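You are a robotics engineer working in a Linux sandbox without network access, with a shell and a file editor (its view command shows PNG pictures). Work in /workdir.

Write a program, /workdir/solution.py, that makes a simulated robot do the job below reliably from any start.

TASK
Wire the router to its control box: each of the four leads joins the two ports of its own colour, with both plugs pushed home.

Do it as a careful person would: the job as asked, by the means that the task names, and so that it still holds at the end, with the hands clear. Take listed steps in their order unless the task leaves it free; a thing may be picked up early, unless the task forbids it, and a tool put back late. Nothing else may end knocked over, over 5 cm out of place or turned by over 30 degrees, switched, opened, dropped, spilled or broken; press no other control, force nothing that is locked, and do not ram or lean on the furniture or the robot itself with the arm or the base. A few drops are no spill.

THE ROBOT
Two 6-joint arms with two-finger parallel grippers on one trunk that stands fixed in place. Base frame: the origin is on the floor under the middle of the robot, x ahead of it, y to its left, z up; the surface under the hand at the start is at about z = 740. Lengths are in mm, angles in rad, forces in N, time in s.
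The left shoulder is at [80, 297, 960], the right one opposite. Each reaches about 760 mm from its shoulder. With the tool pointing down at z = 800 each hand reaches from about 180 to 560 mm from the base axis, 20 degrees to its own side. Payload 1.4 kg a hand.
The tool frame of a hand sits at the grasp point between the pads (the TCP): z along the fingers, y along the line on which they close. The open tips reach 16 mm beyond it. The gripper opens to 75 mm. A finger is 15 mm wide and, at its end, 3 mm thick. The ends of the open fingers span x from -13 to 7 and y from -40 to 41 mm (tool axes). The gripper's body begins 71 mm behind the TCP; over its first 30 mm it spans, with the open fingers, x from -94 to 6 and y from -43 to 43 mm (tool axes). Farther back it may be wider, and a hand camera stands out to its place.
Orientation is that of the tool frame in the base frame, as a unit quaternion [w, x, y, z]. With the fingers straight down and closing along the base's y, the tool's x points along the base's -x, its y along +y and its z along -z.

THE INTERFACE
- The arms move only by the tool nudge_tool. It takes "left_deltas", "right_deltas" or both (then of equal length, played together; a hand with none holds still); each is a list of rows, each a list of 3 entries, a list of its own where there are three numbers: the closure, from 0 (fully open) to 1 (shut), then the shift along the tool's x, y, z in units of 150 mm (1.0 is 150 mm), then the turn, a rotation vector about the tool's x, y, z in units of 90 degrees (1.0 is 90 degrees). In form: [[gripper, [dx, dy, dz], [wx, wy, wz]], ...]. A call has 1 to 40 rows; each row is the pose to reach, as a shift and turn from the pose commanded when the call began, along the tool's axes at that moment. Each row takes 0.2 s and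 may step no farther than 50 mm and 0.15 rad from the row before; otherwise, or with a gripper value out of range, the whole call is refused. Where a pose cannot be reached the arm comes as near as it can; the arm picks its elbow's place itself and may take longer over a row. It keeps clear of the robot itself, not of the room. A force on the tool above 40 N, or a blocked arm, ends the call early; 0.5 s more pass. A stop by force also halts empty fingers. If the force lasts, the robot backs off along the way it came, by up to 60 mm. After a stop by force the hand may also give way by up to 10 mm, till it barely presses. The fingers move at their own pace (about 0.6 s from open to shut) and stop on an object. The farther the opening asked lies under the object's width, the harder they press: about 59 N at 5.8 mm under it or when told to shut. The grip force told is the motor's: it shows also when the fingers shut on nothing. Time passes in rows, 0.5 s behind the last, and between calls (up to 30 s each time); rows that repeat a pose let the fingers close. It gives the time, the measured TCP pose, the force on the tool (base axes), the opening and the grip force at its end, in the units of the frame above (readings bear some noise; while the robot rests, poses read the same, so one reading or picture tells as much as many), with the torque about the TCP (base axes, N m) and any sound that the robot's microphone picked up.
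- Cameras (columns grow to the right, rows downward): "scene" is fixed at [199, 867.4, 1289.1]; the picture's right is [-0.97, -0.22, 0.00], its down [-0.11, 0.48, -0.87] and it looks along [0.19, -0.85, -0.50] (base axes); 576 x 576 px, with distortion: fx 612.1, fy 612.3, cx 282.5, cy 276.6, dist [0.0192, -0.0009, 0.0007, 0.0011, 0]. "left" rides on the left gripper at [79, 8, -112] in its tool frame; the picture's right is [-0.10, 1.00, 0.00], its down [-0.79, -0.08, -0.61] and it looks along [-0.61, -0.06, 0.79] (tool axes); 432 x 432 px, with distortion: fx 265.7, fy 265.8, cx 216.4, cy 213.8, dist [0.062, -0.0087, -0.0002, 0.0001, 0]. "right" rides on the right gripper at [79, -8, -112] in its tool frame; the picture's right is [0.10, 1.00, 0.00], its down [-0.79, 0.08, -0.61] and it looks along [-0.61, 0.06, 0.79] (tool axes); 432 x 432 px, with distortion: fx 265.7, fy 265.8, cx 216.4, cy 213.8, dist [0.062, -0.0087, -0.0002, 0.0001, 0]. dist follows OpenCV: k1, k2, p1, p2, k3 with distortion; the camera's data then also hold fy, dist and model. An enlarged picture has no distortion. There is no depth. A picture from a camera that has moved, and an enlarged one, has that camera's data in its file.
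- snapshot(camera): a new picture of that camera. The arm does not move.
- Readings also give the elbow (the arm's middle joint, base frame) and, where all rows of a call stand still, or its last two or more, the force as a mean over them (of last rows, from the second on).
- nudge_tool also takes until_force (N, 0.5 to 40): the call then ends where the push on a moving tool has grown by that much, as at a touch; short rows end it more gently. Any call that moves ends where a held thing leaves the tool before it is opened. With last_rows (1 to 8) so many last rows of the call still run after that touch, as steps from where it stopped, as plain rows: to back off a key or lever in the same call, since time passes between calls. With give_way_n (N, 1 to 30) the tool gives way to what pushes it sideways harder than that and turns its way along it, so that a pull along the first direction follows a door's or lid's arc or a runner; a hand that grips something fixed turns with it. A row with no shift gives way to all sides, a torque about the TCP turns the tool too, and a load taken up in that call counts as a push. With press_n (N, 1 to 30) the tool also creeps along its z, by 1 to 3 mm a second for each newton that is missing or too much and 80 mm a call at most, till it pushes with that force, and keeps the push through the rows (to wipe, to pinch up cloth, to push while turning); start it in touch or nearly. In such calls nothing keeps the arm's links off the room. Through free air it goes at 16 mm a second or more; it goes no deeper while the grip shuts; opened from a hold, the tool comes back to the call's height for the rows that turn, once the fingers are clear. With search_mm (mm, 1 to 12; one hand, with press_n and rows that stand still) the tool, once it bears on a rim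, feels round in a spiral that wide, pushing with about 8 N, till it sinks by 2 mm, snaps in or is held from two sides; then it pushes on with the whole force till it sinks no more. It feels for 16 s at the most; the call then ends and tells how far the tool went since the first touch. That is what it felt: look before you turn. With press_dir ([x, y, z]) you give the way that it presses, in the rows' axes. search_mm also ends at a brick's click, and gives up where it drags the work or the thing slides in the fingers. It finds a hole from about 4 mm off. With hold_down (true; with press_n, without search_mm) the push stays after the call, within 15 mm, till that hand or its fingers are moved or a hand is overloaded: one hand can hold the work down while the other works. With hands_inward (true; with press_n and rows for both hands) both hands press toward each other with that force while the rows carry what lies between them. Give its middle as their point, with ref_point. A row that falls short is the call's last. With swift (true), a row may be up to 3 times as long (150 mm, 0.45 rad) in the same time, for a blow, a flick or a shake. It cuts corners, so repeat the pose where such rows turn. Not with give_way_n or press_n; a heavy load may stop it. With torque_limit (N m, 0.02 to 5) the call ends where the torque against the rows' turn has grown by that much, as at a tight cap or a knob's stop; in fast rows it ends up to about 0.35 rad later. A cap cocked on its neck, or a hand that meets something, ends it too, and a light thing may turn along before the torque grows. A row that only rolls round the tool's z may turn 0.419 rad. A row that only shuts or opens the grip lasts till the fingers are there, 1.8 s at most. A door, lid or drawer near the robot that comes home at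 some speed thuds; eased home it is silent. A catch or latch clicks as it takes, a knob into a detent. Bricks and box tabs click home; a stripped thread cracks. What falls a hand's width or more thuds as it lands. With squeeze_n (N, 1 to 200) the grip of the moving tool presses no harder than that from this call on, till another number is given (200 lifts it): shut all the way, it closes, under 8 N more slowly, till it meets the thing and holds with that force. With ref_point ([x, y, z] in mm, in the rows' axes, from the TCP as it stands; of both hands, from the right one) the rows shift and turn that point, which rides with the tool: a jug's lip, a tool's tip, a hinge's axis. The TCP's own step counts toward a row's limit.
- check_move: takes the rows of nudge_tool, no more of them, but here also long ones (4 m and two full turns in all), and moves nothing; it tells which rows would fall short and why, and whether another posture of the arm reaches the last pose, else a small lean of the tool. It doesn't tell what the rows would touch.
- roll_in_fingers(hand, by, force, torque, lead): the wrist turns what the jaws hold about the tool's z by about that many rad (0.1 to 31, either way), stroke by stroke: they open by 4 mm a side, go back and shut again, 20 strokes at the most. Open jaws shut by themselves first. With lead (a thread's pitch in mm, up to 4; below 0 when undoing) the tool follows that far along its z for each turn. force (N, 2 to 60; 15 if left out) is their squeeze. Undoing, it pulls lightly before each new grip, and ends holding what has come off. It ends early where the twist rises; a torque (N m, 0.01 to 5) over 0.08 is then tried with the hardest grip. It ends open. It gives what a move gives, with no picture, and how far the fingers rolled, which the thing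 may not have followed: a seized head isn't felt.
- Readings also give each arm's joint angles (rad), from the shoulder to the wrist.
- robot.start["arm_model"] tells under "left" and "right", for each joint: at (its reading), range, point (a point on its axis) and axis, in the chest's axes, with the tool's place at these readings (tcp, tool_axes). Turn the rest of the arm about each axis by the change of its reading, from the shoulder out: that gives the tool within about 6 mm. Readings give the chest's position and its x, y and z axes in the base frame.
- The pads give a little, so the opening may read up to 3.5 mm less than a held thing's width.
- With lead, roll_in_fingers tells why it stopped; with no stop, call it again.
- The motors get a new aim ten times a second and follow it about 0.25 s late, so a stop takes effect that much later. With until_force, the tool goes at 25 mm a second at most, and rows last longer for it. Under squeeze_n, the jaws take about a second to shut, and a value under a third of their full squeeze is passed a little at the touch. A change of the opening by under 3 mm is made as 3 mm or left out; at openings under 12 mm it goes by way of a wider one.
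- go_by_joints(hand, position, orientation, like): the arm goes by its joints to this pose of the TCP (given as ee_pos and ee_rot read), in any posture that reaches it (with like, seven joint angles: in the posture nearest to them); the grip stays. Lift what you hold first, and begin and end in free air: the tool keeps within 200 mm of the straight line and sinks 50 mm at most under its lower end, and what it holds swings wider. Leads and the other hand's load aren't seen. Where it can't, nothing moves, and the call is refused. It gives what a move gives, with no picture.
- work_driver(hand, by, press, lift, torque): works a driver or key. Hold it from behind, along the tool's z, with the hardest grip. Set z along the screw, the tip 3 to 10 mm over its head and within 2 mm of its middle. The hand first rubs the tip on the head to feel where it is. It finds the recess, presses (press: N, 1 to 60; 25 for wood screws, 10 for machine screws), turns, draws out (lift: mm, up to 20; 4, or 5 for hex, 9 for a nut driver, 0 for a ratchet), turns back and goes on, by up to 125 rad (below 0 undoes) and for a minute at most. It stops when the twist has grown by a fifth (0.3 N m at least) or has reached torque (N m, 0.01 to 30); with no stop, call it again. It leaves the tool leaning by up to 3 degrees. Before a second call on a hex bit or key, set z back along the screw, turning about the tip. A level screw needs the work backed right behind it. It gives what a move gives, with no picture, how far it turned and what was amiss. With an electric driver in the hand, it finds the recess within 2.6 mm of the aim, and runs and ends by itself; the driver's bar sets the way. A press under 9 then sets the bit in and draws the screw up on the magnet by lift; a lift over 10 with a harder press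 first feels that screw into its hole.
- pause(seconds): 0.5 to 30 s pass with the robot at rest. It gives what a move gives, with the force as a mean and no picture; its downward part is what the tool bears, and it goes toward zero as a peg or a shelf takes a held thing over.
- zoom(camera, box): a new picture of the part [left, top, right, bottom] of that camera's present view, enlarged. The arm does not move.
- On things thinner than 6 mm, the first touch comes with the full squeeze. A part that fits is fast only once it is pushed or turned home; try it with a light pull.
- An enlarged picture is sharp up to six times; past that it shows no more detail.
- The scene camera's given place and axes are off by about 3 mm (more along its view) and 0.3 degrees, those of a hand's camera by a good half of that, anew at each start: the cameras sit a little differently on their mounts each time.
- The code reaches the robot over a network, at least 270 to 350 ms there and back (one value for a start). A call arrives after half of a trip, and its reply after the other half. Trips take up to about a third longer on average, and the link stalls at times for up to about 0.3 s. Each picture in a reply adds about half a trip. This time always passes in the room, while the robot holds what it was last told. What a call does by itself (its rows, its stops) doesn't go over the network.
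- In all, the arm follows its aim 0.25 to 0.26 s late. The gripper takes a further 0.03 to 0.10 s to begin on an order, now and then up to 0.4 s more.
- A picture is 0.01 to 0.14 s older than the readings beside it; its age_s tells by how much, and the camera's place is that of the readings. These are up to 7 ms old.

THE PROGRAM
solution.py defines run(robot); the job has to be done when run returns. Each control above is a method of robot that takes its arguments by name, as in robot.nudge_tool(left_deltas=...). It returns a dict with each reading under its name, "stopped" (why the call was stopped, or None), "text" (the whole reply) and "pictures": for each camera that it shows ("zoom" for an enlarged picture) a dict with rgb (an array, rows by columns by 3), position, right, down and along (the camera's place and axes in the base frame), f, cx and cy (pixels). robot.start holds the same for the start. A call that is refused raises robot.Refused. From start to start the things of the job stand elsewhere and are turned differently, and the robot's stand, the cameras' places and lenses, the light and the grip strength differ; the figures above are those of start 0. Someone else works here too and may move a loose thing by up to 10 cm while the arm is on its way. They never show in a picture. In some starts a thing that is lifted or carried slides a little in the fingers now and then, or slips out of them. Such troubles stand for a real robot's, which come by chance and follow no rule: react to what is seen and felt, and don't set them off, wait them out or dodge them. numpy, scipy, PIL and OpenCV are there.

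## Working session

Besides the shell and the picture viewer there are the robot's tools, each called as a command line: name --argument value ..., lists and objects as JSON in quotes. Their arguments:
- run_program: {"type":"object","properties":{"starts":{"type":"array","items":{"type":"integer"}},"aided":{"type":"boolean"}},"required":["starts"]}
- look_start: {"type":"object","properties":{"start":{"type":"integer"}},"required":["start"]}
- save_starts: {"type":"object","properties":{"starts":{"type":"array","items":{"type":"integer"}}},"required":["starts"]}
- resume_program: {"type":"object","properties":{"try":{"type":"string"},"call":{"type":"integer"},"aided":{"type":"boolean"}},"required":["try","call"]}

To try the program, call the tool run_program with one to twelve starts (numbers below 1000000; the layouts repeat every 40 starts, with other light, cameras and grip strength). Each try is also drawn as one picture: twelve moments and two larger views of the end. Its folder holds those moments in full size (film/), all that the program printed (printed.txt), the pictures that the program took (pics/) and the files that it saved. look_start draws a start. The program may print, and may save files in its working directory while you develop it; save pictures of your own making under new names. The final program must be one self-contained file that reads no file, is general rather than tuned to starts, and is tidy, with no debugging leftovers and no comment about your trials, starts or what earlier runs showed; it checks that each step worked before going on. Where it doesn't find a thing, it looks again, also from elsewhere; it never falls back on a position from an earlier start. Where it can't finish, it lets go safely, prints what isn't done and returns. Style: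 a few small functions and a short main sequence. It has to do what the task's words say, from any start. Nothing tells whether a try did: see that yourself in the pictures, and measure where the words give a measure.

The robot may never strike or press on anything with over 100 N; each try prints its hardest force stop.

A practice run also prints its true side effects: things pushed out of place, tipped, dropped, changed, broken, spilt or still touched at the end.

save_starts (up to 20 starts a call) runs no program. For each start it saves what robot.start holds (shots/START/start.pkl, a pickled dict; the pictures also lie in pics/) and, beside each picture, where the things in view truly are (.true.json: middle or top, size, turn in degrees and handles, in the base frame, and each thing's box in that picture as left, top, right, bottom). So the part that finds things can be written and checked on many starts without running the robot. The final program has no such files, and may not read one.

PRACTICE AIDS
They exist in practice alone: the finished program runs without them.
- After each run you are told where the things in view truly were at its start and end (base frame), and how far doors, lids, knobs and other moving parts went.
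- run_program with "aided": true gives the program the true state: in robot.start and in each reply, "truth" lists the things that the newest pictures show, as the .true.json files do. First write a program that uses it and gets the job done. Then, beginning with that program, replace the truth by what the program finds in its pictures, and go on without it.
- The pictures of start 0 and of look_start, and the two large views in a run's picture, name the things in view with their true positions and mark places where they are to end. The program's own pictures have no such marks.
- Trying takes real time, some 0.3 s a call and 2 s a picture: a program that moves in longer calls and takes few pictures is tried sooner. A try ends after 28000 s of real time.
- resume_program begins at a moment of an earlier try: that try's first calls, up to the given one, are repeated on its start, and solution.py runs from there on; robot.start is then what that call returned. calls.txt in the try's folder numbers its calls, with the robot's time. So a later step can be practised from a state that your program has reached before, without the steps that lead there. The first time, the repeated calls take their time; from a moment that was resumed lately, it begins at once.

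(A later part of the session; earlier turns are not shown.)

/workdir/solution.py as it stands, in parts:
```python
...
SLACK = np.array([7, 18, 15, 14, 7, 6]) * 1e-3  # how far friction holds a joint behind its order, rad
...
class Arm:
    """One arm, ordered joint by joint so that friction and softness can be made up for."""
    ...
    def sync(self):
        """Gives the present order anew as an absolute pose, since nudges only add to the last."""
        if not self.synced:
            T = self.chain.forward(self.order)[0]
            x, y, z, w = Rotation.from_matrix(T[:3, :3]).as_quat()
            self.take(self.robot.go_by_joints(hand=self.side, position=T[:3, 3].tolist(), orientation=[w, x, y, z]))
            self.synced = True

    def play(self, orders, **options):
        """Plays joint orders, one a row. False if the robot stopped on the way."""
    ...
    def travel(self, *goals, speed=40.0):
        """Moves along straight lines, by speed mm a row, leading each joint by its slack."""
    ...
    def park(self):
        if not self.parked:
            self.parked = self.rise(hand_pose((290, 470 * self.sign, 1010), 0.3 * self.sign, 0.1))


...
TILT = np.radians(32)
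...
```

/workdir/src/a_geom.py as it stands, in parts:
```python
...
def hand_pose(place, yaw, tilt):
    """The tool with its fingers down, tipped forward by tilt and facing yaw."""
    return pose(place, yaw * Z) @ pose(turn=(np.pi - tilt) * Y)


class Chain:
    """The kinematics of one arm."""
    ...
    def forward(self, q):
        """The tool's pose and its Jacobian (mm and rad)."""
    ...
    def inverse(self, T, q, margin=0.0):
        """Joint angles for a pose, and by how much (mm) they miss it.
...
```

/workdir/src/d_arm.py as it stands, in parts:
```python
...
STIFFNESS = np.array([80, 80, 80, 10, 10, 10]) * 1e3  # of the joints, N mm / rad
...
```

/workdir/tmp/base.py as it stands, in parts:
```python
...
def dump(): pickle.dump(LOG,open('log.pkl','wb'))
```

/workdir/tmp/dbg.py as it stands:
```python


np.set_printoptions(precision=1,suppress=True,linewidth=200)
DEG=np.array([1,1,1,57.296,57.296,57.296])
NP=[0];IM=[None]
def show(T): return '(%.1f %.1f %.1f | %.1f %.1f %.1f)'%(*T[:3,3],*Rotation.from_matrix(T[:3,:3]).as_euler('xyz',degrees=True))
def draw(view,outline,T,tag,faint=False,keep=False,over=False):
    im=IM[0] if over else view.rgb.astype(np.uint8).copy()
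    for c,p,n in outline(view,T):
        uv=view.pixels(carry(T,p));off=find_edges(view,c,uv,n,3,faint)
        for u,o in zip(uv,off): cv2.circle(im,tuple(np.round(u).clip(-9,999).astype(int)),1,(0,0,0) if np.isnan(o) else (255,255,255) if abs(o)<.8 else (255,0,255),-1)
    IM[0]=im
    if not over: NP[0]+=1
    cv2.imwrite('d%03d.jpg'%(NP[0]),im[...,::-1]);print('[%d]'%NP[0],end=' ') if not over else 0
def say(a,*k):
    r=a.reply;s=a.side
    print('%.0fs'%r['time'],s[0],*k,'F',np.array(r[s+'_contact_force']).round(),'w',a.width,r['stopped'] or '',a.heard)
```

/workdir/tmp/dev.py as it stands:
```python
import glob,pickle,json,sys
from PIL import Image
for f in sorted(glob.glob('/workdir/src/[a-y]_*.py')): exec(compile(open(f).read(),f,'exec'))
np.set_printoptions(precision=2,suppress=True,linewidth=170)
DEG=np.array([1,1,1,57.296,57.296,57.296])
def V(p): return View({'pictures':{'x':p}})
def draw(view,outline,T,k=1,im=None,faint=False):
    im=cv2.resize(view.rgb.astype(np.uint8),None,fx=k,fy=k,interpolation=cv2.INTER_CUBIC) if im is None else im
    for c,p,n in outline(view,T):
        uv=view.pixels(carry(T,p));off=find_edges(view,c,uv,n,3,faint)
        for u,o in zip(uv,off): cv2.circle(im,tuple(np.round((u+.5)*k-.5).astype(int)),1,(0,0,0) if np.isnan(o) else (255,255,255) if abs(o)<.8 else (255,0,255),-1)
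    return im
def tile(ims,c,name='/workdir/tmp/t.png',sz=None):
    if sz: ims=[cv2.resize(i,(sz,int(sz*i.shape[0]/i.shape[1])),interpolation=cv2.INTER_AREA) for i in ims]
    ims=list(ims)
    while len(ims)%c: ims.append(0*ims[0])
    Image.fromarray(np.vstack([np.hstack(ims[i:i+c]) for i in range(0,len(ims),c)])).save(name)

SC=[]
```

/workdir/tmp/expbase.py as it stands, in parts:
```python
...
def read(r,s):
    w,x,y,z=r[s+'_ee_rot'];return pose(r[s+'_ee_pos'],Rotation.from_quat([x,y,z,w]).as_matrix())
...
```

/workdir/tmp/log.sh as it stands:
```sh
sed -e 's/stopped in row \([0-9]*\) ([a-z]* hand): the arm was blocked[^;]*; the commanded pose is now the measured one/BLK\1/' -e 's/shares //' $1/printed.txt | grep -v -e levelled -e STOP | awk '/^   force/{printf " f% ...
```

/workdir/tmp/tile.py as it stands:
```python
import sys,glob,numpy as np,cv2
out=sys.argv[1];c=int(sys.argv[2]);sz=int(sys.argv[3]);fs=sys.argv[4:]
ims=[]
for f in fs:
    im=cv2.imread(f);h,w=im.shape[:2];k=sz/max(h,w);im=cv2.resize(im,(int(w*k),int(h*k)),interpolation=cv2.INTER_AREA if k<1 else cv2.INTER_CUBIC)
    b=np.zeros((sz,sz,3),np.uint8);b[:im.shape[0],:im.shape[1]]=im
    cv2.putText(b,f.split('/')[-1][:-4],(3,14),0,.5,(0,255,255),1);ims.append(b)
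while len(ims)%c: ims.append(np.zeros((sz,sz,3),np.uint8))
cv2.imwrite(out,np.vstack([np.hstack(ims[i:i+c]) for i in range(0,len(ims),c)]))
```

View /workdir/runs/013_start0/film.png

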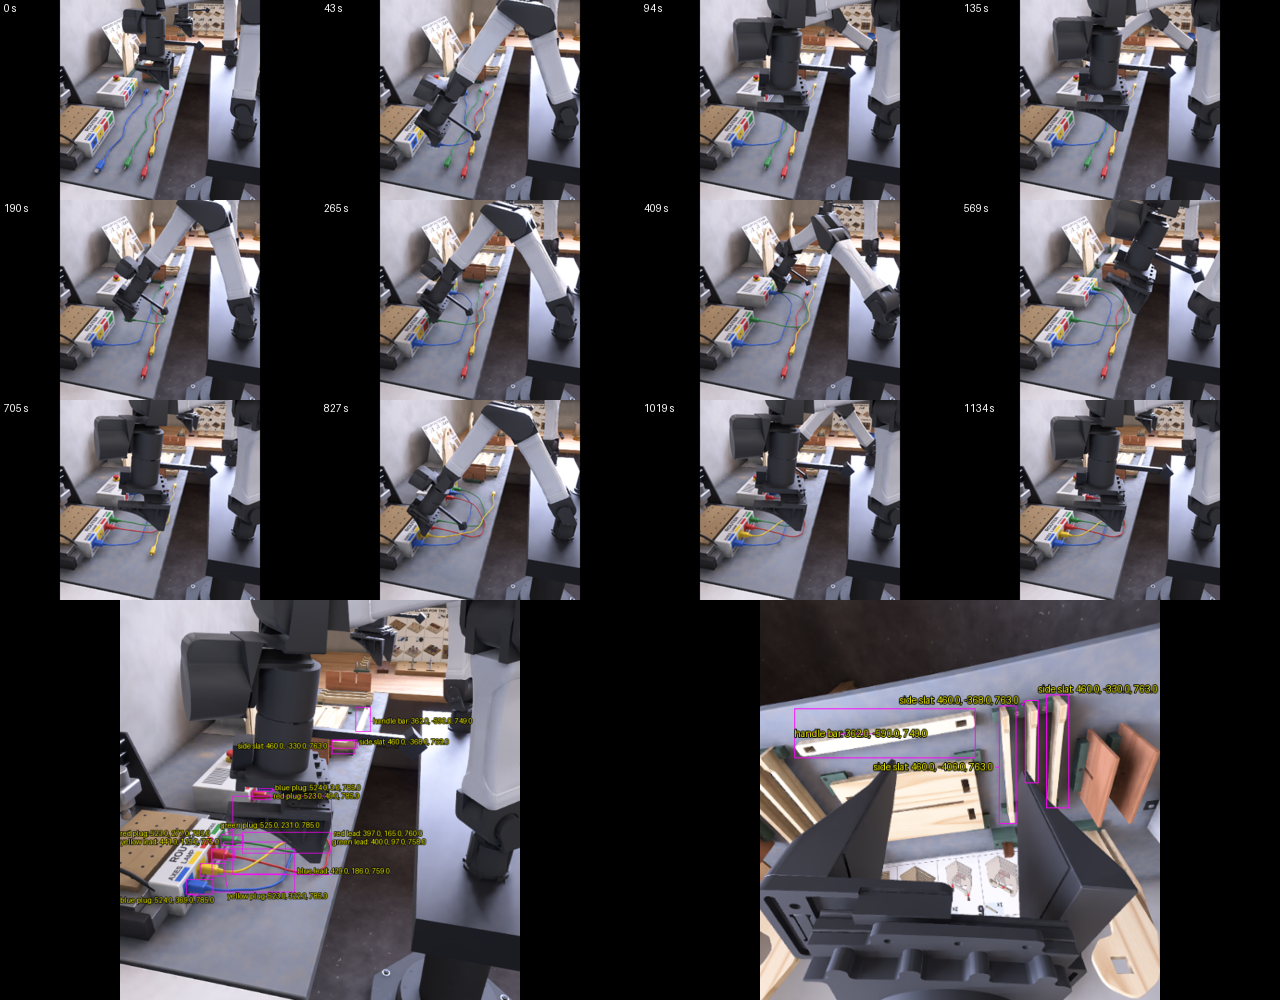

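```bash
cd /workdir; R=runs/013_start0; sh tmp/log.sh $R | sed -e 's/slip ([^)]*) //' | awk '/===== red left/{p=1} p' | grep -e ==== -e ' f[0-9]' -e costs -e shut -e SETB -e held | head -75 | cut -c1-120; python3 tmp/tile.py tmp/t.png 6 300 $R/d008.jpg $R/d010.jpg $R/d014.jpg $R/d019.jpg $R/d027.jpg $R/d029.jpg $R/d046.jpg $R/d048.jpg $R/d050.jpg $R/d060.jpg $R/d064.jpg $R/d088.jpg $R/d011.jpg $R/d016.jpg $R/d021.jpg $R/d053.jpg $R/d099.jpg $R/d312.jpg
```

```text
===== red left 0
costs {'left': 0, 'right': np.float64(inf)}
602s l shut [-0.8  0.4 -0.2 -0.1  0.1 -0. ] F [-6.  1.  2.] w 15.2  
[186] held 0.77 (-0.7 0.5 0.2 | 0.1 0.4 -1.0)
[187] [188] held 0.74 (-1.8 0.7 0.8 | 0.1 0.7 -0.2)
[192] 620s l tip (2.3 0.2 0.4 | 0.3 -0.1 -0.0) 0.56 0.75 F [-10.  -0.  -0.] w 15.0   f6
[193] 623s l tip (3.4 0.2 0.3 | 0.3 -0.3 0.1) 0.57 0.73 F [-16.   0.   0.] w 15.0   f11
[194] 625s l tip (5.0 0.2 0.3 | 0.2 -0.5 0.0) 0.58 0.68 F [-20.   1.  -1.] w 15.0   f16
[195] 628s l tip (5.7 0.2 0.3 | 0.2 -0.6 0.0) 0.57 0.67 F [-0. -0. -0.] w 15.0 BLK5  f20
[196] 633s l tip (10.1 0.2 0.4 | 0.0 -1.5 0.0) 0.60 0.69 F [ 0. -0.  0.] w 15.0 BLK16 snap f24
===== red right 0
costs {'left': 10, 'right': 30}
SETBACK the plug is not clearly seen
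===== red right 1
costs {'left': 10, 'right': 30}
SETBACK the plug is not clearly seen
===== red right 2
costs {'left': 10, 'right': 30}
724s l shut [-0.   0.2  0.5  0.   0.  -0. ] F [-4.  6.  2.] w 15.1  
[208] held 0.66 (2.3 1.0 -0.2 | -0.5 -0.4 1.2)
[209] [210] held 0.67 (1.8 0.9 -0.1 | -0.6 0.0 0.6)
[216] 745s l tip (2.4 0.1 0.2 | -0.3 -0.1 0.3) 0.39 0.74 F [-13.   5.   1.] w 15.0   f6
[217] 747s l tip (3.4 0.2 0.3 | -0.3 -0.2 0.3) 0.38 0.72 F [-16.   3.  -0.] w 15.0   f11
[218] 750s l tip (5.3 0.2 0.3 | -0.3 -0.5 0.2) 0.40 0.70 F [-22.   6.  -1.] w 15.0   f16
[219] [220] held 0.69 (1.5 0.9 -0.1 | -0.6 0.3 0.5)
752s l tip (10.0 0.2 0.3 | -0.6 -0.6 -0.1) 0.42 0.75 F [-28.   5.   0.] w 15.0  snap f20
===== yellow left 0
costs {'left': 0, 'right': np.float64(inf)}
792s l shut [-1.7 -0.4 -3.5 -0.3  0.6  0.3] F [ 3. -2.  8.] w 15.1  
[226] held 0.69 (0.5 0.3 -4.6 | -3.8 0.0 -0.2)
[227] [228] held 0.64 (-0.7 0.3 -4.5 | -3.9 1.2 -0.2)
[233] 812s l tip (2.7 -0.0 -0.2 | 0.1 -0.2 0.1) 0.55 0.74 F [-13.   0.   0.] w 14.8   f6
[234] 814s l tip (3.3 -0.0 -0.2 | 0.1 -0.2 0.2) 0.55 0.75 F [-15.   3.  -0.] w 14.8   f11
[235] 818s l tip (5.0 -0.1 -0.2 | 0.2 -0.5 0.1) 0.55 0.79 F [-0. -1.  0.] w 14.8 BLK5  f16
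[236] 822s l tip (5.8 -0.1 -0.2 | 0.1 -0.6 0.2) 0.57 0.76 F [-0. -0.  1.] w 14.8 BLK14  f20
[237] 828s l tip (9.9 -0.1 0.0 | 0.1 -1.4 0.0) 0.60 0.76 F [ 1. -0. -0.] w 14.8 BLK16 snap f24
===== yellow right 0
costs {'left': 210, 'right': 30}
867s r shut [-3.1  5.2 -6.4  2.1  1.3  0. ] F [-0. -1. 25.] w 0.0  
SETBACK the fingers did not shut flat on the plug
===== yellow right 1
costs {'left': 210, 'right': 30}
901s r shut [-1.4 -1.9 -0.1 -0.3  0.1 -0.2] F [ 0. -1. -0.] w 14.8  
[248] held 0.77 (-9.9 -1.3 0.1 | 0.8 0.4 -0.1)
[249] [250] held 0.79 (-10.1 -1.4 -0.0 | 0.8 0.8 -0.4)
[261] 933s r tip (1.4 0.1 0.2 | 0.1 -1.0 -0.1) 0.48 0.90 F [-13.  -4.  -2.] w 14.7   f6
[262] 935s r tip (3.3 0.0 0.0 | 0.4 -0.7 -0.1) 0.47 0.82 F [-17.  -3.  -2.] w 14.7   f11
[263] 938s r tip (5.8 0.1 -0.1 | 0.2 -0.4 0.4) 0.39 0.80 F [-24.  -4.  -3.] w 14.7   f16
[264] 940s r tip (6.3 0.1 0.0 | 0.2 -0.5 0.1) 0.47 0.79 F [-27.  -5.  -2.] w 14.7   f20
[265] 942s r tip (7.7 0.0 0.1 | 0.3 -0.7 -0.1) 0.46 0.80 F [-33.  -6.  -4.] w 14.7   f24
[266] 945s r tip (7.6 0.0 0.1 | 0.2 -0.4 -0.1) 0.43 0.81 F [ 2.  1. -0.] w 14.7 BLK4  f28
[267] 950s r tip (7.7 0.1 0.1 | 0.4 -0.7 -0.1) 0.46 0.79 F [ 2.  2. -1.] w 14.7 BLK17  f31
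[268] 954s r tip (7.9 0.1 0.1 | 0.7 -0.9 -0.1) 0.47 0.80 F [ 4.  4. -0.] w 14.7 BLK17  f34
[270] 961s r tip (7.8 -0.0 0.2 | 1.2 -2.5 -0.8) 0.48 0.79 F [-6. -4. -9.] w 14.7   f6
[271] 963s r tip (7.7 -0.0 0.2 | 0.8 -1.3 -0.8) 0.45 0.82 F [-11.  -2.  -8.] w 14.7   f11
[272] 966s r tip (7.7 -0.0 0.2 | 0.3 -0.5 -0.3) 0.47 0.79 F [-20.  -3. -10.] w 14.7   f16
[273] 968s r tip (7.5 -0.1 0.2 | 0.0 -0.1 -0.2) 0.47 0.80 F [-25.  -5. -10.] w 14.7   f20
[274] 971s r tip (7.5 -0.0 0.1 | 0.1 0.0 -0.0) 0.42 0.77 F [ 1.  1. -1.] w 14.7 BLK5  f24
[275] 976s r tip (7.5 0.1 0.1 | 0.1 -0.0 -0.1) 0.47 0.79 F [ 2.  2. -2.] w 14.7 BLK16  f28
[276] 981s r tip (7.5 0.0 0.2 | 0.3 -0.2 -0.1) 0.45 0.75 F [ 4.  5. -1.] w 14.7 BLK17  f31
[277] 985s r tip (7.6 0.1 0.2 | 0.6 -0.6 -0.2) 0.46 0.79 F [ 3.  4. -2.] w 14.7 BLK17  f34
[279] 992s r tip (7.7 0.0 0.3 | 1.5 -3.0 -0.4) 0.43 0.78 F [ -4.  -0. -11.] w 14.7   f6
[280] 994s r tip (7.6 0.0 0.2 | 0.9 -1.0 -0.3) 0.47 0.76 F [-14.  -2.  -7.] w 14.7   f11
[281] 996s r tip (7.6 -0.0 0.2 | 0.5 -0.3 -0.2) 0.47 0.80 F [-21.  -4.  -6.] w 14.7   f16
[282] 999s r tip (7.6 -0.0 0.2 | 0.5 -0.3 -0.2) 0.45 0.79 F [-25.  -4.  -6.] w 14.7   f20
[283] 1002s r tip (7.5 -0.0 0.1 | 0.3 -0.1 -0.1) 0.42 0.81 F [1. 1. 0.] w 14.7 BLK4  f24
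[284] 1006s r tip (7.6 0.0 0.1 | 0.3 0.2 -0.1) 0.47 0.83 F [1. 2. 0.] w 14.7 BLK16  f28
[285] 1011s r tip (7.6 0.1 0.2 | 0.5 -0.2 -0.1) 0.47 0.76 F [ 2.  3. -1.] w 14.7 BLK16  f31
[286] 1015s r tip (7.6 0.1 0.2 | 0.6 -0.3 -0.1) 0.42 0.79 F [ 2.  3. -1.] w 14.7 BLK16  f34
[288] 1021s r tip (7.5 0.0 0.3 | 1.1 -2.4 -1.0) 0.47 0.78 F [-6. -5. -8.] w 14.7   f6
[289] 1024s r tip (7.6 -0.0 0.3 | 0.5 -1.3 -1.0) 0.48 0.79 F [-13.  -4.  -7.] w 14.7   f11
[290] 1026s r tip (7.5 0.0 0.3 | 0.1 -0.7 -0.7) 0.47 0.79 F [-18.  -4.  -8.] w 14.7   f16
[291] 1029s r tip (7.6 0.0 0.3 | -0.2 -0.6 -0.4) 0.44 0.82 F [-23.  -4.  -8.] w 14.7   f20
[292] 1031s r tip (7.5 -0.0 0.3 | -0.4 -0.3 -0.2) 0.45 0.76 F [-30.  -6.  -8.] w 14.7   f24
[293] 1034s r tip (7.6 0.0 0.2 | -0.4 0.1 0.1) 0.40 0.79 F [ 1.  2. -0.] w 14.7 BLK5  f28
```

View /workdir/tmp/t.png

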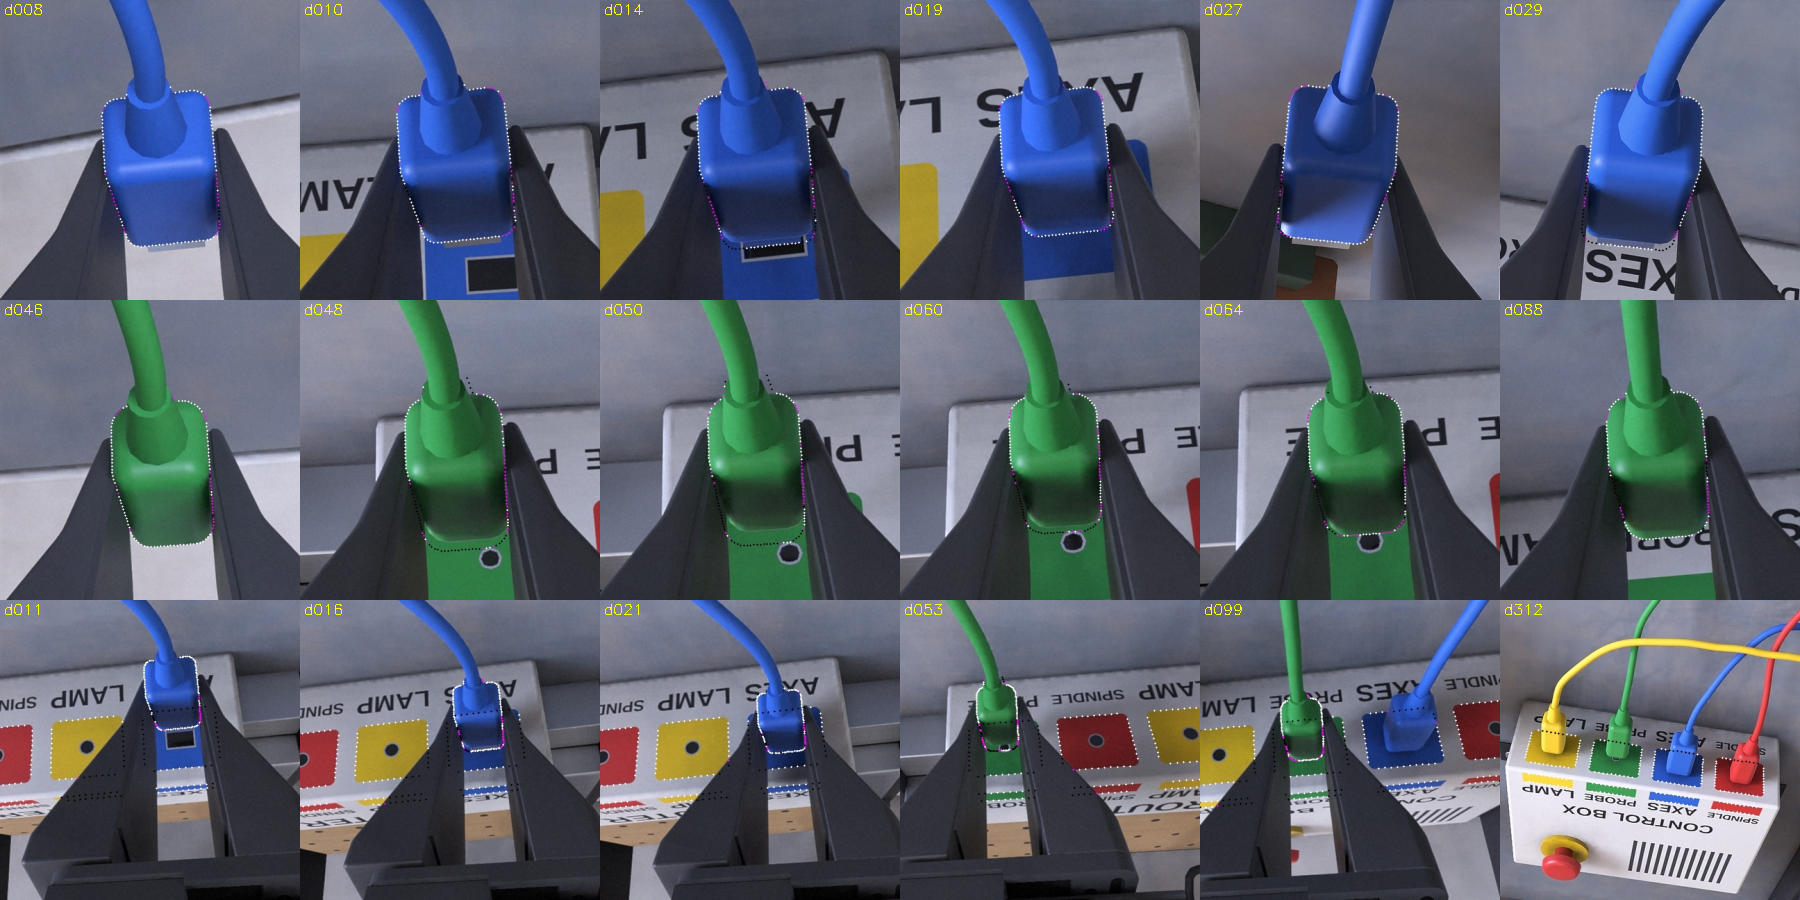

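```bash
cd /workdir; R=runs/013_start0; python3 - <<'E'
exec(open('/workdir/tmp/dev.py').read())
st=pickle.load(open(f'/workdir/shots/0/start.pkl','rb'))
c=Chain(st,'left')
for t in(32,36,40):
  for y in(-43,-20,0,49,300):
    q,e=c.inverse(hand_pose((540-23,y,797),0,np.radians(t)),c.at,.03);J=c.forward(q)[1];print(t,y,q,round(e,1),'load/N',1e3*J[0]/STIFFNESS)
E
sh tmp/log.sh $R | awk '/===== red right 0/{p=1} /===== red right 2/{p=0} /===== yellow left/{p=1} /\[228\]/{p=0} /===== yellow right 0/{p=1} /\[250\]/{p=0} p' | grep -v -e tip -e panel| cut -c1-130;  python3 tmp/tile.py tmp/t.png 6 300 $R/d19[89].jpg $R/d20[0-3].jpg $R/d22[3-6].jpg $R/d239.jpg $R/d24[0-8].jpg
```

```text
32 -43 [0.7  1.09 0.94 0.67 1.92 0.62] 0.0 load/N [ -4.29  -1.55  -2.73 -17.66   9.57  -0.  ]
32 -20 [0.67 1.01 1.1  0.58 1.91 0.59] 0.0 load/N [ -4.    -1.6   -2.98 -18.13   9.13  -0.  ]
32 0 [0.64 0.95 1.21 0.52 1.89 0.56] 0.0 load/N [ -3.75  -1.64  -3.18 -18.54   8.72  -0.  ]
32 49 [0.55 0.84 1.43 0.39 1.85 0.48] 0.0 load/N [ -3.14  -1.73  -3.61 -19.54   7.63  -0.  ]
32 300 [0.   0.59 1.88 0.11 1.57 0.  ] 0.0 load/N [ -0.    -2.03  -4.77 -22.71   0.    -0.  ]
36 -43 [0.72 1.03 1.08 0.53 1.97 0.61] 0.0 load/N [ -4.29  -1.54  -2.82 -17.01   9.22  -0.  ]
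36 -20 [0.68 0.96 1.21 0.45 1.95 0.58] 0.0 load/N [ -4.    -1.58  -3.05 -17.47   8.8   -0.  ]
36 0 [0.65 0.91 1.32 0.39 1.93 0.55] 0.0 load/N [ -3.75  -1.62  -3.24 -17.87   8.4   -0.  ]
36 49 [0.57 0.8  1.52 0.27 1.89 0.48] 0.0 load/N [ -3.14  -1.72  -3.66 -18.86   7.34  -0.  ]
36 300 [ 0.    0.56  1.96 -0.01  1.57  0.  ] 0.0 load/N [ -0.    -2.03  -4.82 -22.02   0.    -0.  ]
40 -43 [0.73 0.99 1.19 0.41 2.01 0.6 ] 0.0 load/N [ -4.29  -1.52  -2.88 -16.28   8.79  -0.  ]
40 -20 [0.69 0.92 1.32 0.33 2.   0.57] 0.0 load/N [ -4.    -1.56  -3.1  -16.73   8.38  -0.  ]
40 0 [0.66 0.87 1.41 0.27 1.98 0.54] 0.0 load/N [ -3.75  -1.6   -3.28 -17.13   8.    -0.  ]
40 49 [0.58 0.77 1.61 0.15 1.93 0.46] 0.0 load/N [ -3.14  -1.7   -3.69 -18.1    6.97  -0.  ]
40 300 [ 0.    0.54  2.04 -0.14  1.57  0.  ] 0.0 load/N [ -0.    -2.03  -4.86 -21.23   0.    -0.  ]
===== red right 0
[198] plug red 1.0 (364.7 -136.0 748.5 | -1.0 -0.2 -97.0) from (362.8 -134.9 748.0 | 0.0 0.0 -100.0)
costs {'left': 10, 'right': 30}
[199] plug red 0.15 (373.3 -91.6 748.6 | -1.1 -0.2 103.2) from (375.9 -96.4 748.0 | 0.0 0.0 100.0)
SETBACK the plug is not clearly seen
===== red right 1
[201] plug red 1.0 (365.0 -136.0 748.4 | -1.0 -0.2 -97.0) from (363.1 -134.9 748.0 | 0.0 0.0 -100.0)
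costs {'left': 10, 'right': 30}
[202] plug red 0.17 (372.8 -91.9 748.7 | -1.2 -0.1 103.8) from (376.2 -96.4 748.0 | 0.0 0.0 100.0)
SETBACK the plug is not clearly seen
===== yellow left 0
[222] plug yellow 0.99 (346.0 344.2 746.7 | 0.7 -0.5 76.8) from (341.8 343.8 748.0 | 0.0 0.0 80.0)
costs {'left': 0, 'right': np.float64(inf)}
[223] plug yellow 1.0 (344.4 349.2 746.5 | 0.5 -3.2 75.8) from (343.2 352.4 748.0 | 0.0 0.0 80.0)
780s l down 45 swing 0 [ 2.3  1.2  2.7  0.6 -0.8 -0.1] F [1. 2. 3.] w 30.0  
[224] plug yellow 0.99 (343.7 346.4 747.4 | 0.8 -2.8 75.9) from (344.4 349.2 746.5 | 0.5 -3.2 75.8)
783s l down 15 swing 0 [0.5 0.6 1.  0.1 0.2 0.2] F [0. 1. 4.] w 30.0  
[225] plug yellow 0.97 (347.1 343.7 750.6 | 21.2 -1.8 75.9) from (343.7 346.4 747.4 | 0.8 -2.8 75.9)
786s l down 0 swing 0 [-7.8  1.4 -1.9  0.3  1.5 -0. ] F [-5.  2.  4.] w 30.0  
792s l shut [-1.7 -0.4 -3.5 -0.3  0.6  0.3] F [ 3. -2.  8.] w 15.1  
[226] held 0.69 (0.5 0.3 -4.6 | -3.8 0.0 -0.2)
===== yellow right 0
[239] plug yellow 1.0 (329.6 -111.9 749.0 | -0.1 0.1 -85.9) from (328.0 -111.0 748.0 | 0.0 0.0 -90.0)
costs {'left': 210, 'right': 30}
[240] plug yellow 0.8 (338.1 -104.4 748.5 | 1.7 1.4 -86.7) from (345.3 -107.7 748.0 | 0.0 0.0 -80.0)
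855s r down 45 swing 30 [-9.4  2.5 14.2  1.7  0.4  1.1] F [1. 1. 2.] w 36.9  
[241] plug yellow 0.98 (335.5 -105.2 748.5 | 1.5 2.0 -86.5) from (338.1 -104.4 748.5 | 1.7 1.4 -86.7)
858s r down 15 swing 30 [-15.4  -1.7  -1.5   0.3   2.6   1. ] F [-1.  1.  3.] w 36.9  
[242] plug yellow 0.95 (335.4 -105.5 748.5 | 1.4 2.2 -86.3) from (335.5 -105.2 748.5 | 1.5 2.0 -86.5)
861s r down 0 swing 30 [-14.7  -0.8  -9.4   1.4   1.9   0.6] F [-1.  3. 15.] w 36.9  
867s r shut [-3.1  5.2 -6.4  2.1  1.3  0. ] F [-0. -1. 25.] w 0.0  
SETBACK the fingers did not shut flat on the plug
===== yellow right 1
[244] plug yellow 1.0 (328.9 -113.1 749.4 | -0.4 0.1 -86.5) from (327.1 -110.9 748.0 | 0.0 0.0 -90.0)
costs {'left': 210, 'right': 30}
[245] plug yellow 0.7 (338.2 -105.2 748.3 | 1.8 1.5 -87.2) from (344.7 -108.9 748.0 | 0.0 0.0 -80.0)
889s r down 45 swing 30 [-7.7  2.6 11.1  1.8  0.5  0.8] F [-1. -0.  3.] w 37.0  
[246] plug yellow 0.98 (335.7 -105.9 748.4 | 1.6 1.9 -86.9) from (338.2 -105.2 748.3 | 1.8 1.5 -87.2)
892s r down 15 swing 30 [-9.4  3.1 13.   1.8  1.   1.1] F [-0.  2.  2.] w 37.0  
[247] plug yellow 0.97 (336.9 -106.5 748.5 | 1.4 2.2 -85.0) from (335.7 -105.9 748.4 | 1.6 1.9 -86.9)
894s r down 0 swing 30 [-15.3  -0.3   3.4   0.7   2.3   1. ] F [1. 2. 1.] w 37.0  
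901s r shut [-1.4 -1.9 -0.1 -0.3  0.1 -0.2] F [ 0. -1. -0.] w 14.8  
[248] held 0.77 (-9.9 -1.3 0.1 | 0.8 0.4 -0.1)
```

View /workdir/tmp/t.png

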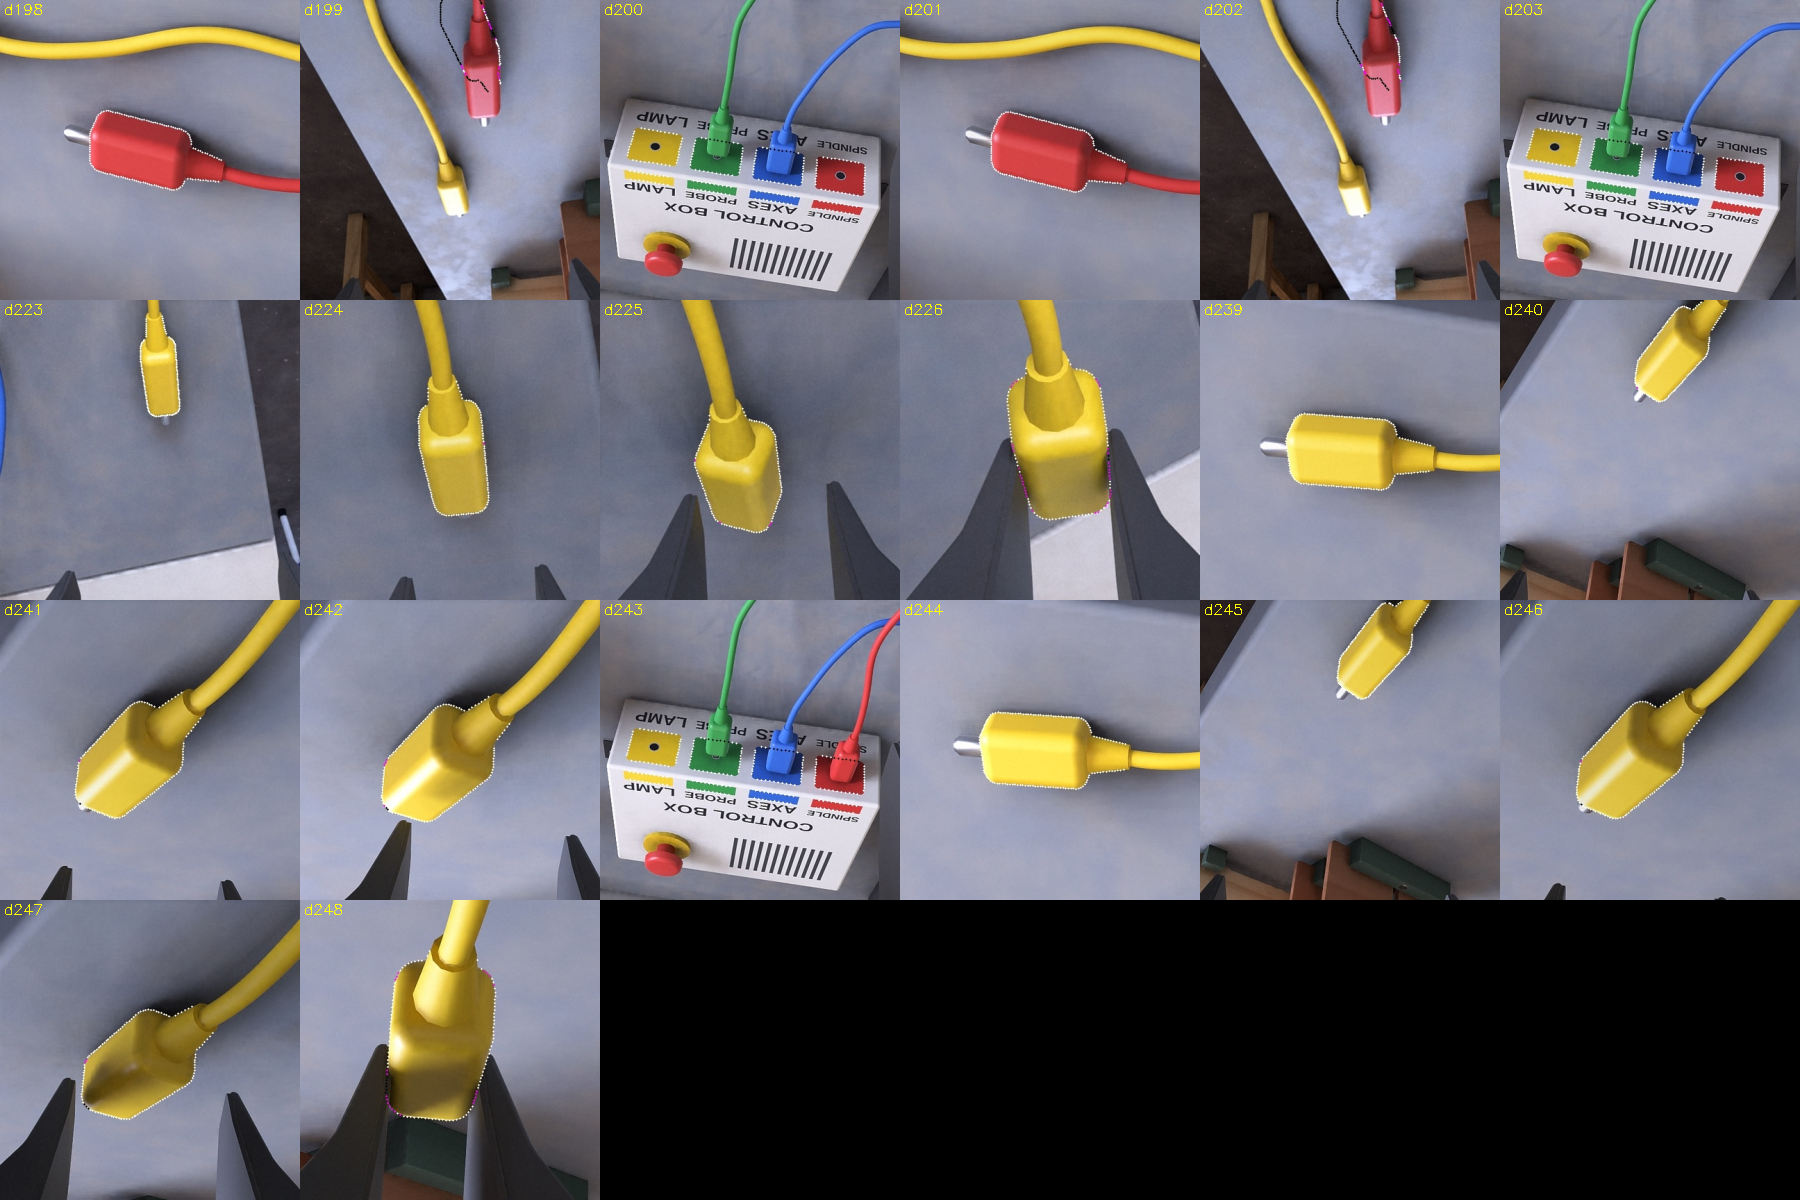

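```bash
cd /workdir; cat > tmp/e2.py <<'E'
import pickle
def run(robot):
    arms=[Arm(robot,'left'),Arm(robot,'right')];REC=[]
    for a in arms: a.sync()
    for a,o in(arms,arms[::-1]):
        o.park();s=a.sign
        for tag,G in(('A',hand_pose((440,300*s,890),0,TILT)),('B',hand_pose((510,-10*s,890),0,TILT)),('C',hand_pose((340,110*s,890),s*.95,TILT))):
            a.travel(G);REC.append((a.side,tag,'arr',a.order.copy(),a.q.copy(),a.way.copy()))
            base=a.order-a.way*SLACK;v=np.array([1,1,-1,1,1,1.])*np.array([.5,1,1,1,.6,.6])
            for d in[.06,.066,.072,.075,.078,.0,-.01,-.016,-.022,-.025,-.028,.05,.056]:
                a.play([base+d*v]*3);REC.append((a.side,tag,d,a.order.copy(),a.q.copy(),a.reply['text'] if 'short' in a.reply['text'] else ''))
    pickle.dump(REC,open('rec.pkl','wb'))
E
cat src/[a-y]_*.py tmp/dbg.py tmp/e2.py > solution.py
```

```text
(no output)
```

run_program --starts '[0,1,2,3]'

```text
start 0: the program ran to its end; ended at 136 s after 88 calls; force stops 0; side effects: none; picture: runs/014_start0/film.png
truly, at the start (base frame, mm): yellow lead middle [353.0, 66.0, 744.0]; yellow plug middle [346.0, 326.0, 748.0], turned 3.0 degrees; yellow plug middle [347.0, -193.0, 748.0], turned 178.0 degrees; red lead middle [365.0, 166.0, 744.0]; red plug middle [347.0, 423.0, 748.0], turned 2.0 degrees; red plug middle [372.0, -92.0, 748.0], turned 178.0 degrees; green lead middle [412.0, 136.0, 743.0]; green plug middle [412.0, 398.0, 748.0], turned 0.0 degrees; green plug middle [414.0, -126.0, 748.0], turned -180.0 degrees; blue lead middle [488.0, 168.0, 743.0]; blue plug middle [494.0, 429.0, 748.0], turned -1.0 degrees; blue plug middle [484.0, -93.0, 748.0], turned 179.0 degrees; side slat middle [460.0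, -406.0, 763.0], turned 0.0 degrees; side slat middle [460.0, -368.0, 763.0], turned 0.0 degrees; side slat middle [460.0, -330.0, 763.0], turned 0.0 degrees; short divider middle [480.0, -275.0, 789.0], turned 0.0 degrees
truly, at the end (base frame, mm): yellow lead middle [353.0, 66.0, 744.0]; yellow plug middle [346.0, 326.0, 748.0], turned 3.0 degrees; yellow plug middle [347.0, -193.0, 748.0], turned 178.0 degrees; red lead middle [365.0, 166.0, 744.0]; red plug middle [347.0, 423.0, 748.0], turned 2.0 degrees; red plug middle [372.0, -92.0, 748.0], turned 178.0 degrees; green lead middle [412.0, 136.0, 743.0]; green plug middle [412.0, 398.0, 748.0], turned 0.0 degrees; green plug middle [414.0, -126.0, 748.0], turned -180.0 degrees; blue lead middle [488.0, 168.0, 743.0]; blue plug middle [494.0, 429.0, 748.0], turned -1.0 degrees; blue plug middle [484.0, -93.0, 748.0], turned 179.0 degrees; short divider middle [480.0, -229.0, 789.0], turned 0.0 degrees; short divider middle [480.0, -275.0, 789.0], turned 0.0 degrees; side slat middle [460.0, -330.0, 763.0], turned 0.0 degrees; side slat middle [460.0, -368.0, 763.0], turned 0.0 degrees

start 1: the program ran to its end; ended at 149 s after 88 calls; force stops 0; side effects: none; picture: runs/014_start1/film.png
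truly, at the start (base frame, mm): yellow lead middle [290.0, 98.0, 743.0]; yellow plug middle [291.0, 357.0, 748.0], turned 0.0 degrees; yellow plug middle [290.0, -162.0, 748.0], turned 180.0 degrees; red lead middle [328.0, 78.0, 743.0]; red plug middle [335.0, 338.0, 748.0], turned -1.0 degrees; red plug middle [323.0, -181.0, 748.0], turned 179.0 degrees; green lead middle [391.0, 171.0, 743.0]; green plug middle [407.0, 432.0, 748.0], turned -3.0 degrees; green plug middle [377.0, -91.0, 748.0], turned 177.0 degrees; blue lead middle [454.0, 119.0, 743.0]; blue plug middle [462.0, 380.0, 748.0], turned -1.0 degrees; blue plug middle [449.0, -143.0, 748.0], turned 179.0 degrees; short divider middle [430.0, -229.0, 789.0], turned 0.0 degrees; short divider middle [430.0, -275.0, 789.0], turned 0.0 degrees; side slat middle [410.0, -330.0, 763.0], turned 0.0 degrees; side slat middle [410.0, -368.0, 763.0], turned 0.0 degrees
truly, at the end (base frame, mm): yellow lead middle [290.0, 98.0, 743.0]; yellow plug middle [291.0, 357.0, 748.0], turned 0.0 degrees; yellow plug middle [290.0, -162.0, 748.0], turned 180.0 degrees; red lead middle [328.0, 78.0, 743.0]; red plug middle [335.0, 338.0, 748.0], turned -1.0 degrees; red plug middle [323.0, -181.0, 748.0], turned 179.0 degrees; green lead middle [391.0, 171.0, 743.0]; green plug middle [407.0, 432.0, 748.0], turned -3.0 degrees; green plug middle [377.0, -91.0, 748.0], turned 177.0 degrees; blue lead middle [454.0, 119.0, 743.0]; blue plug middle [462.0, 380.0, 748.0], turned -1.0 degrees; blue plug middle [449.0, -143.0, 748.0], turned 179.0 degrees; short divider middle [430.0, -229.0, 789.0], turned 0.0 degrees; short divider middle [430.0, -275.0, 789.0], turned 0.0 degrees; side slat middle [410.0, -330.0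, 763.0], turned 0.0 degrees; side slat middle [410.0, -368.0, 763.0], turned 0.0 degrees

start 2: the program ran to its end; ended at 146 s after 88 calls; force stops 0; side effects: none; picture: runs/014_start2/film.png
truly, at the start (base frame, mm): yellow lead middle [287.0, 131.0, 743.0]; yellow plug middle [282.0, 391.0, 748.0], turned 0.0 degrees; yellow plug middle [318.0, -125.0, 748.0], turned -165.0 degrees; red lead middle [305.0, 29.0, 743.0]; red plug middle [326.0, 288.0, 748.0], turned -5.0 degrees; red plug middle [283.0, -230.0, 748.0], turned 175.0 degrees; green lead middle [361.0, 98.0, 743.0]; green plug middle [358.0, 360.0, 748.0], turned 1.0 degrees; green plug middle [366.0, -163.0, 748.0], turned -179.0 degrees; blue lead middle [444.0, 68.0, 743.0]; blue plug middle [462.0, 329.0, 748.0], turned -4.0 degrees; blue plug middle [429.0, -193.0, 748.0], turned 176.0 degrees; short divider middle [430.0, -279.0, 789.0], turned 0.0 degrees; short divider middle [430.0, -325.0, 789.0], turned 0.0 degrees; side slat middle [410.0, -380.0, 763.0], turned 0.0 degrees; side slat middle [410.0, -418.0, 763.0], turned 0.0 degrees
truly, at the end (base frame, mm): yellow lead middle [287.0, 131.0, 743.0]; yellow plug middle [282.0, 391.0, 748.0], turned 0.0 degrees; yellow plug middle [318.0, -125.0, 748.0], turned -165.0 degrees; red lead middle [305.0, 29.0, 743.0]; red plug middle [326.0, 288.0, 748.0], turned -5.0 degrees; red plug middle [283.0, -230.0, 748.0], turned 175.0 degrees; green lead middle [361.0, 98.0, 743.0]; green plug middle [358.0, 360.0, 748.0], turned 1.0 degrees; green plug middle [366.0, -163.0, 748.0], turned -179.0 degrees; blue lead middle [444.0, 68.0, 743.0]; blue plug middle [462.0, 329.0, 748.0], turned -4.0 degrees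; blue plug middle [429.0, -193.0, 748.0], turned 176.0 degrees; short divider middle [430.0, -279.0, 789.0], turned 0.0 degrees; short divider middle [430.0, -325.0, 789.0], turned 0.0 degrees; side slat middle [410.0, -380.0, 763.0], turned 0.0 degrees; side slat middle [410.0, -418.0, 763.0], turned 0.0 degrees

start 3: the program ran to its end; ended at 146 s after 88 calls; force stops 0; side effects: none; picture: runs/014_start3/film.png
truly, at the start (base frame, mm): yellow lead middle [371.0, 83.0, 744.0]; yellow plug middle [319.0, 334.0, 748.0], turned 18.0 degrees; yellow plug middle [372.0, -173.0, 748.0], turned -179.0 degrees; red lead middle [377.0, 242.0, 744.0]; red plug middle [365.0, 501.0, 748.0], turned -1.0 degrees; red plug middle [445.0, 0.0, 751.0], turned -146.0 degrees; green lead middle [442.0, 191.0, 743.0]; green plug middle [451.0, 453.0, 748.0], turned -2.0 degrees; green plug middle [435.0, -71.0, 748.0], turned 178.0 degrees; blue lead middle [517.0, 130.0, 743.0]; blue plug middle [505.0, 391.0, 748.0], turned 3.0 degrees; blue plug middle [531.0, -131.0, 748.0], turned -177.0 degrees; side slat middle [460.0, -356.0, 763.0], turned 0.0 degrees; side slat middle [460.0, -318.0, 763.0], turned 0.0 degrees; side slat middle [460.0, -280.0, 763.0], turned 0.0 degrees; handle bar middle [362.0, -540.0, 749.0], turned -90.0 degrees
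truly, at the end (base frame, mm): yellow lead middle [371.0, 83.0, 744.0]; yellow plug middle [319.0, 334.0, 748.0], turned 18.0 degrees; yellow plug middle [372.0, -173.0, 748.0], turned -179.0 degrees; red lead middle [377.0, 242.0, 744.0]; red plug middle [365.0, 501.0, 748.0], turned -1.0 degrees; red plug middle [445.0, 0.0, 751.0], turned -146.0 degrees; green lead middle [442.0, 191.0, 743.0]; green plug middle [451.0, 453.0, 748.0], turned -2.0 degrees; green plug middle [435.0, -71.0, 748.0], turned 178.0 degrees; blue lead middle [517.0, 130.0, 743.0]; blue plug middle [505.0, 391.0, 748.0], turned 3.0 degrees; blue plug middle [531.0, -131.0, 748.0], turned -177.0 degrees; short divider middle [480.0, -179.0, 789.0], turned 0.0 degrees; short divider middle [480.0, -225.0, 789.0], turned 0.0 degrees; side slat middle [460.0, -280.0, 763.0], turned 0.0 degrees; side slat middle [460.0, -318.0, 763.0], turned 0.0 degrees
```

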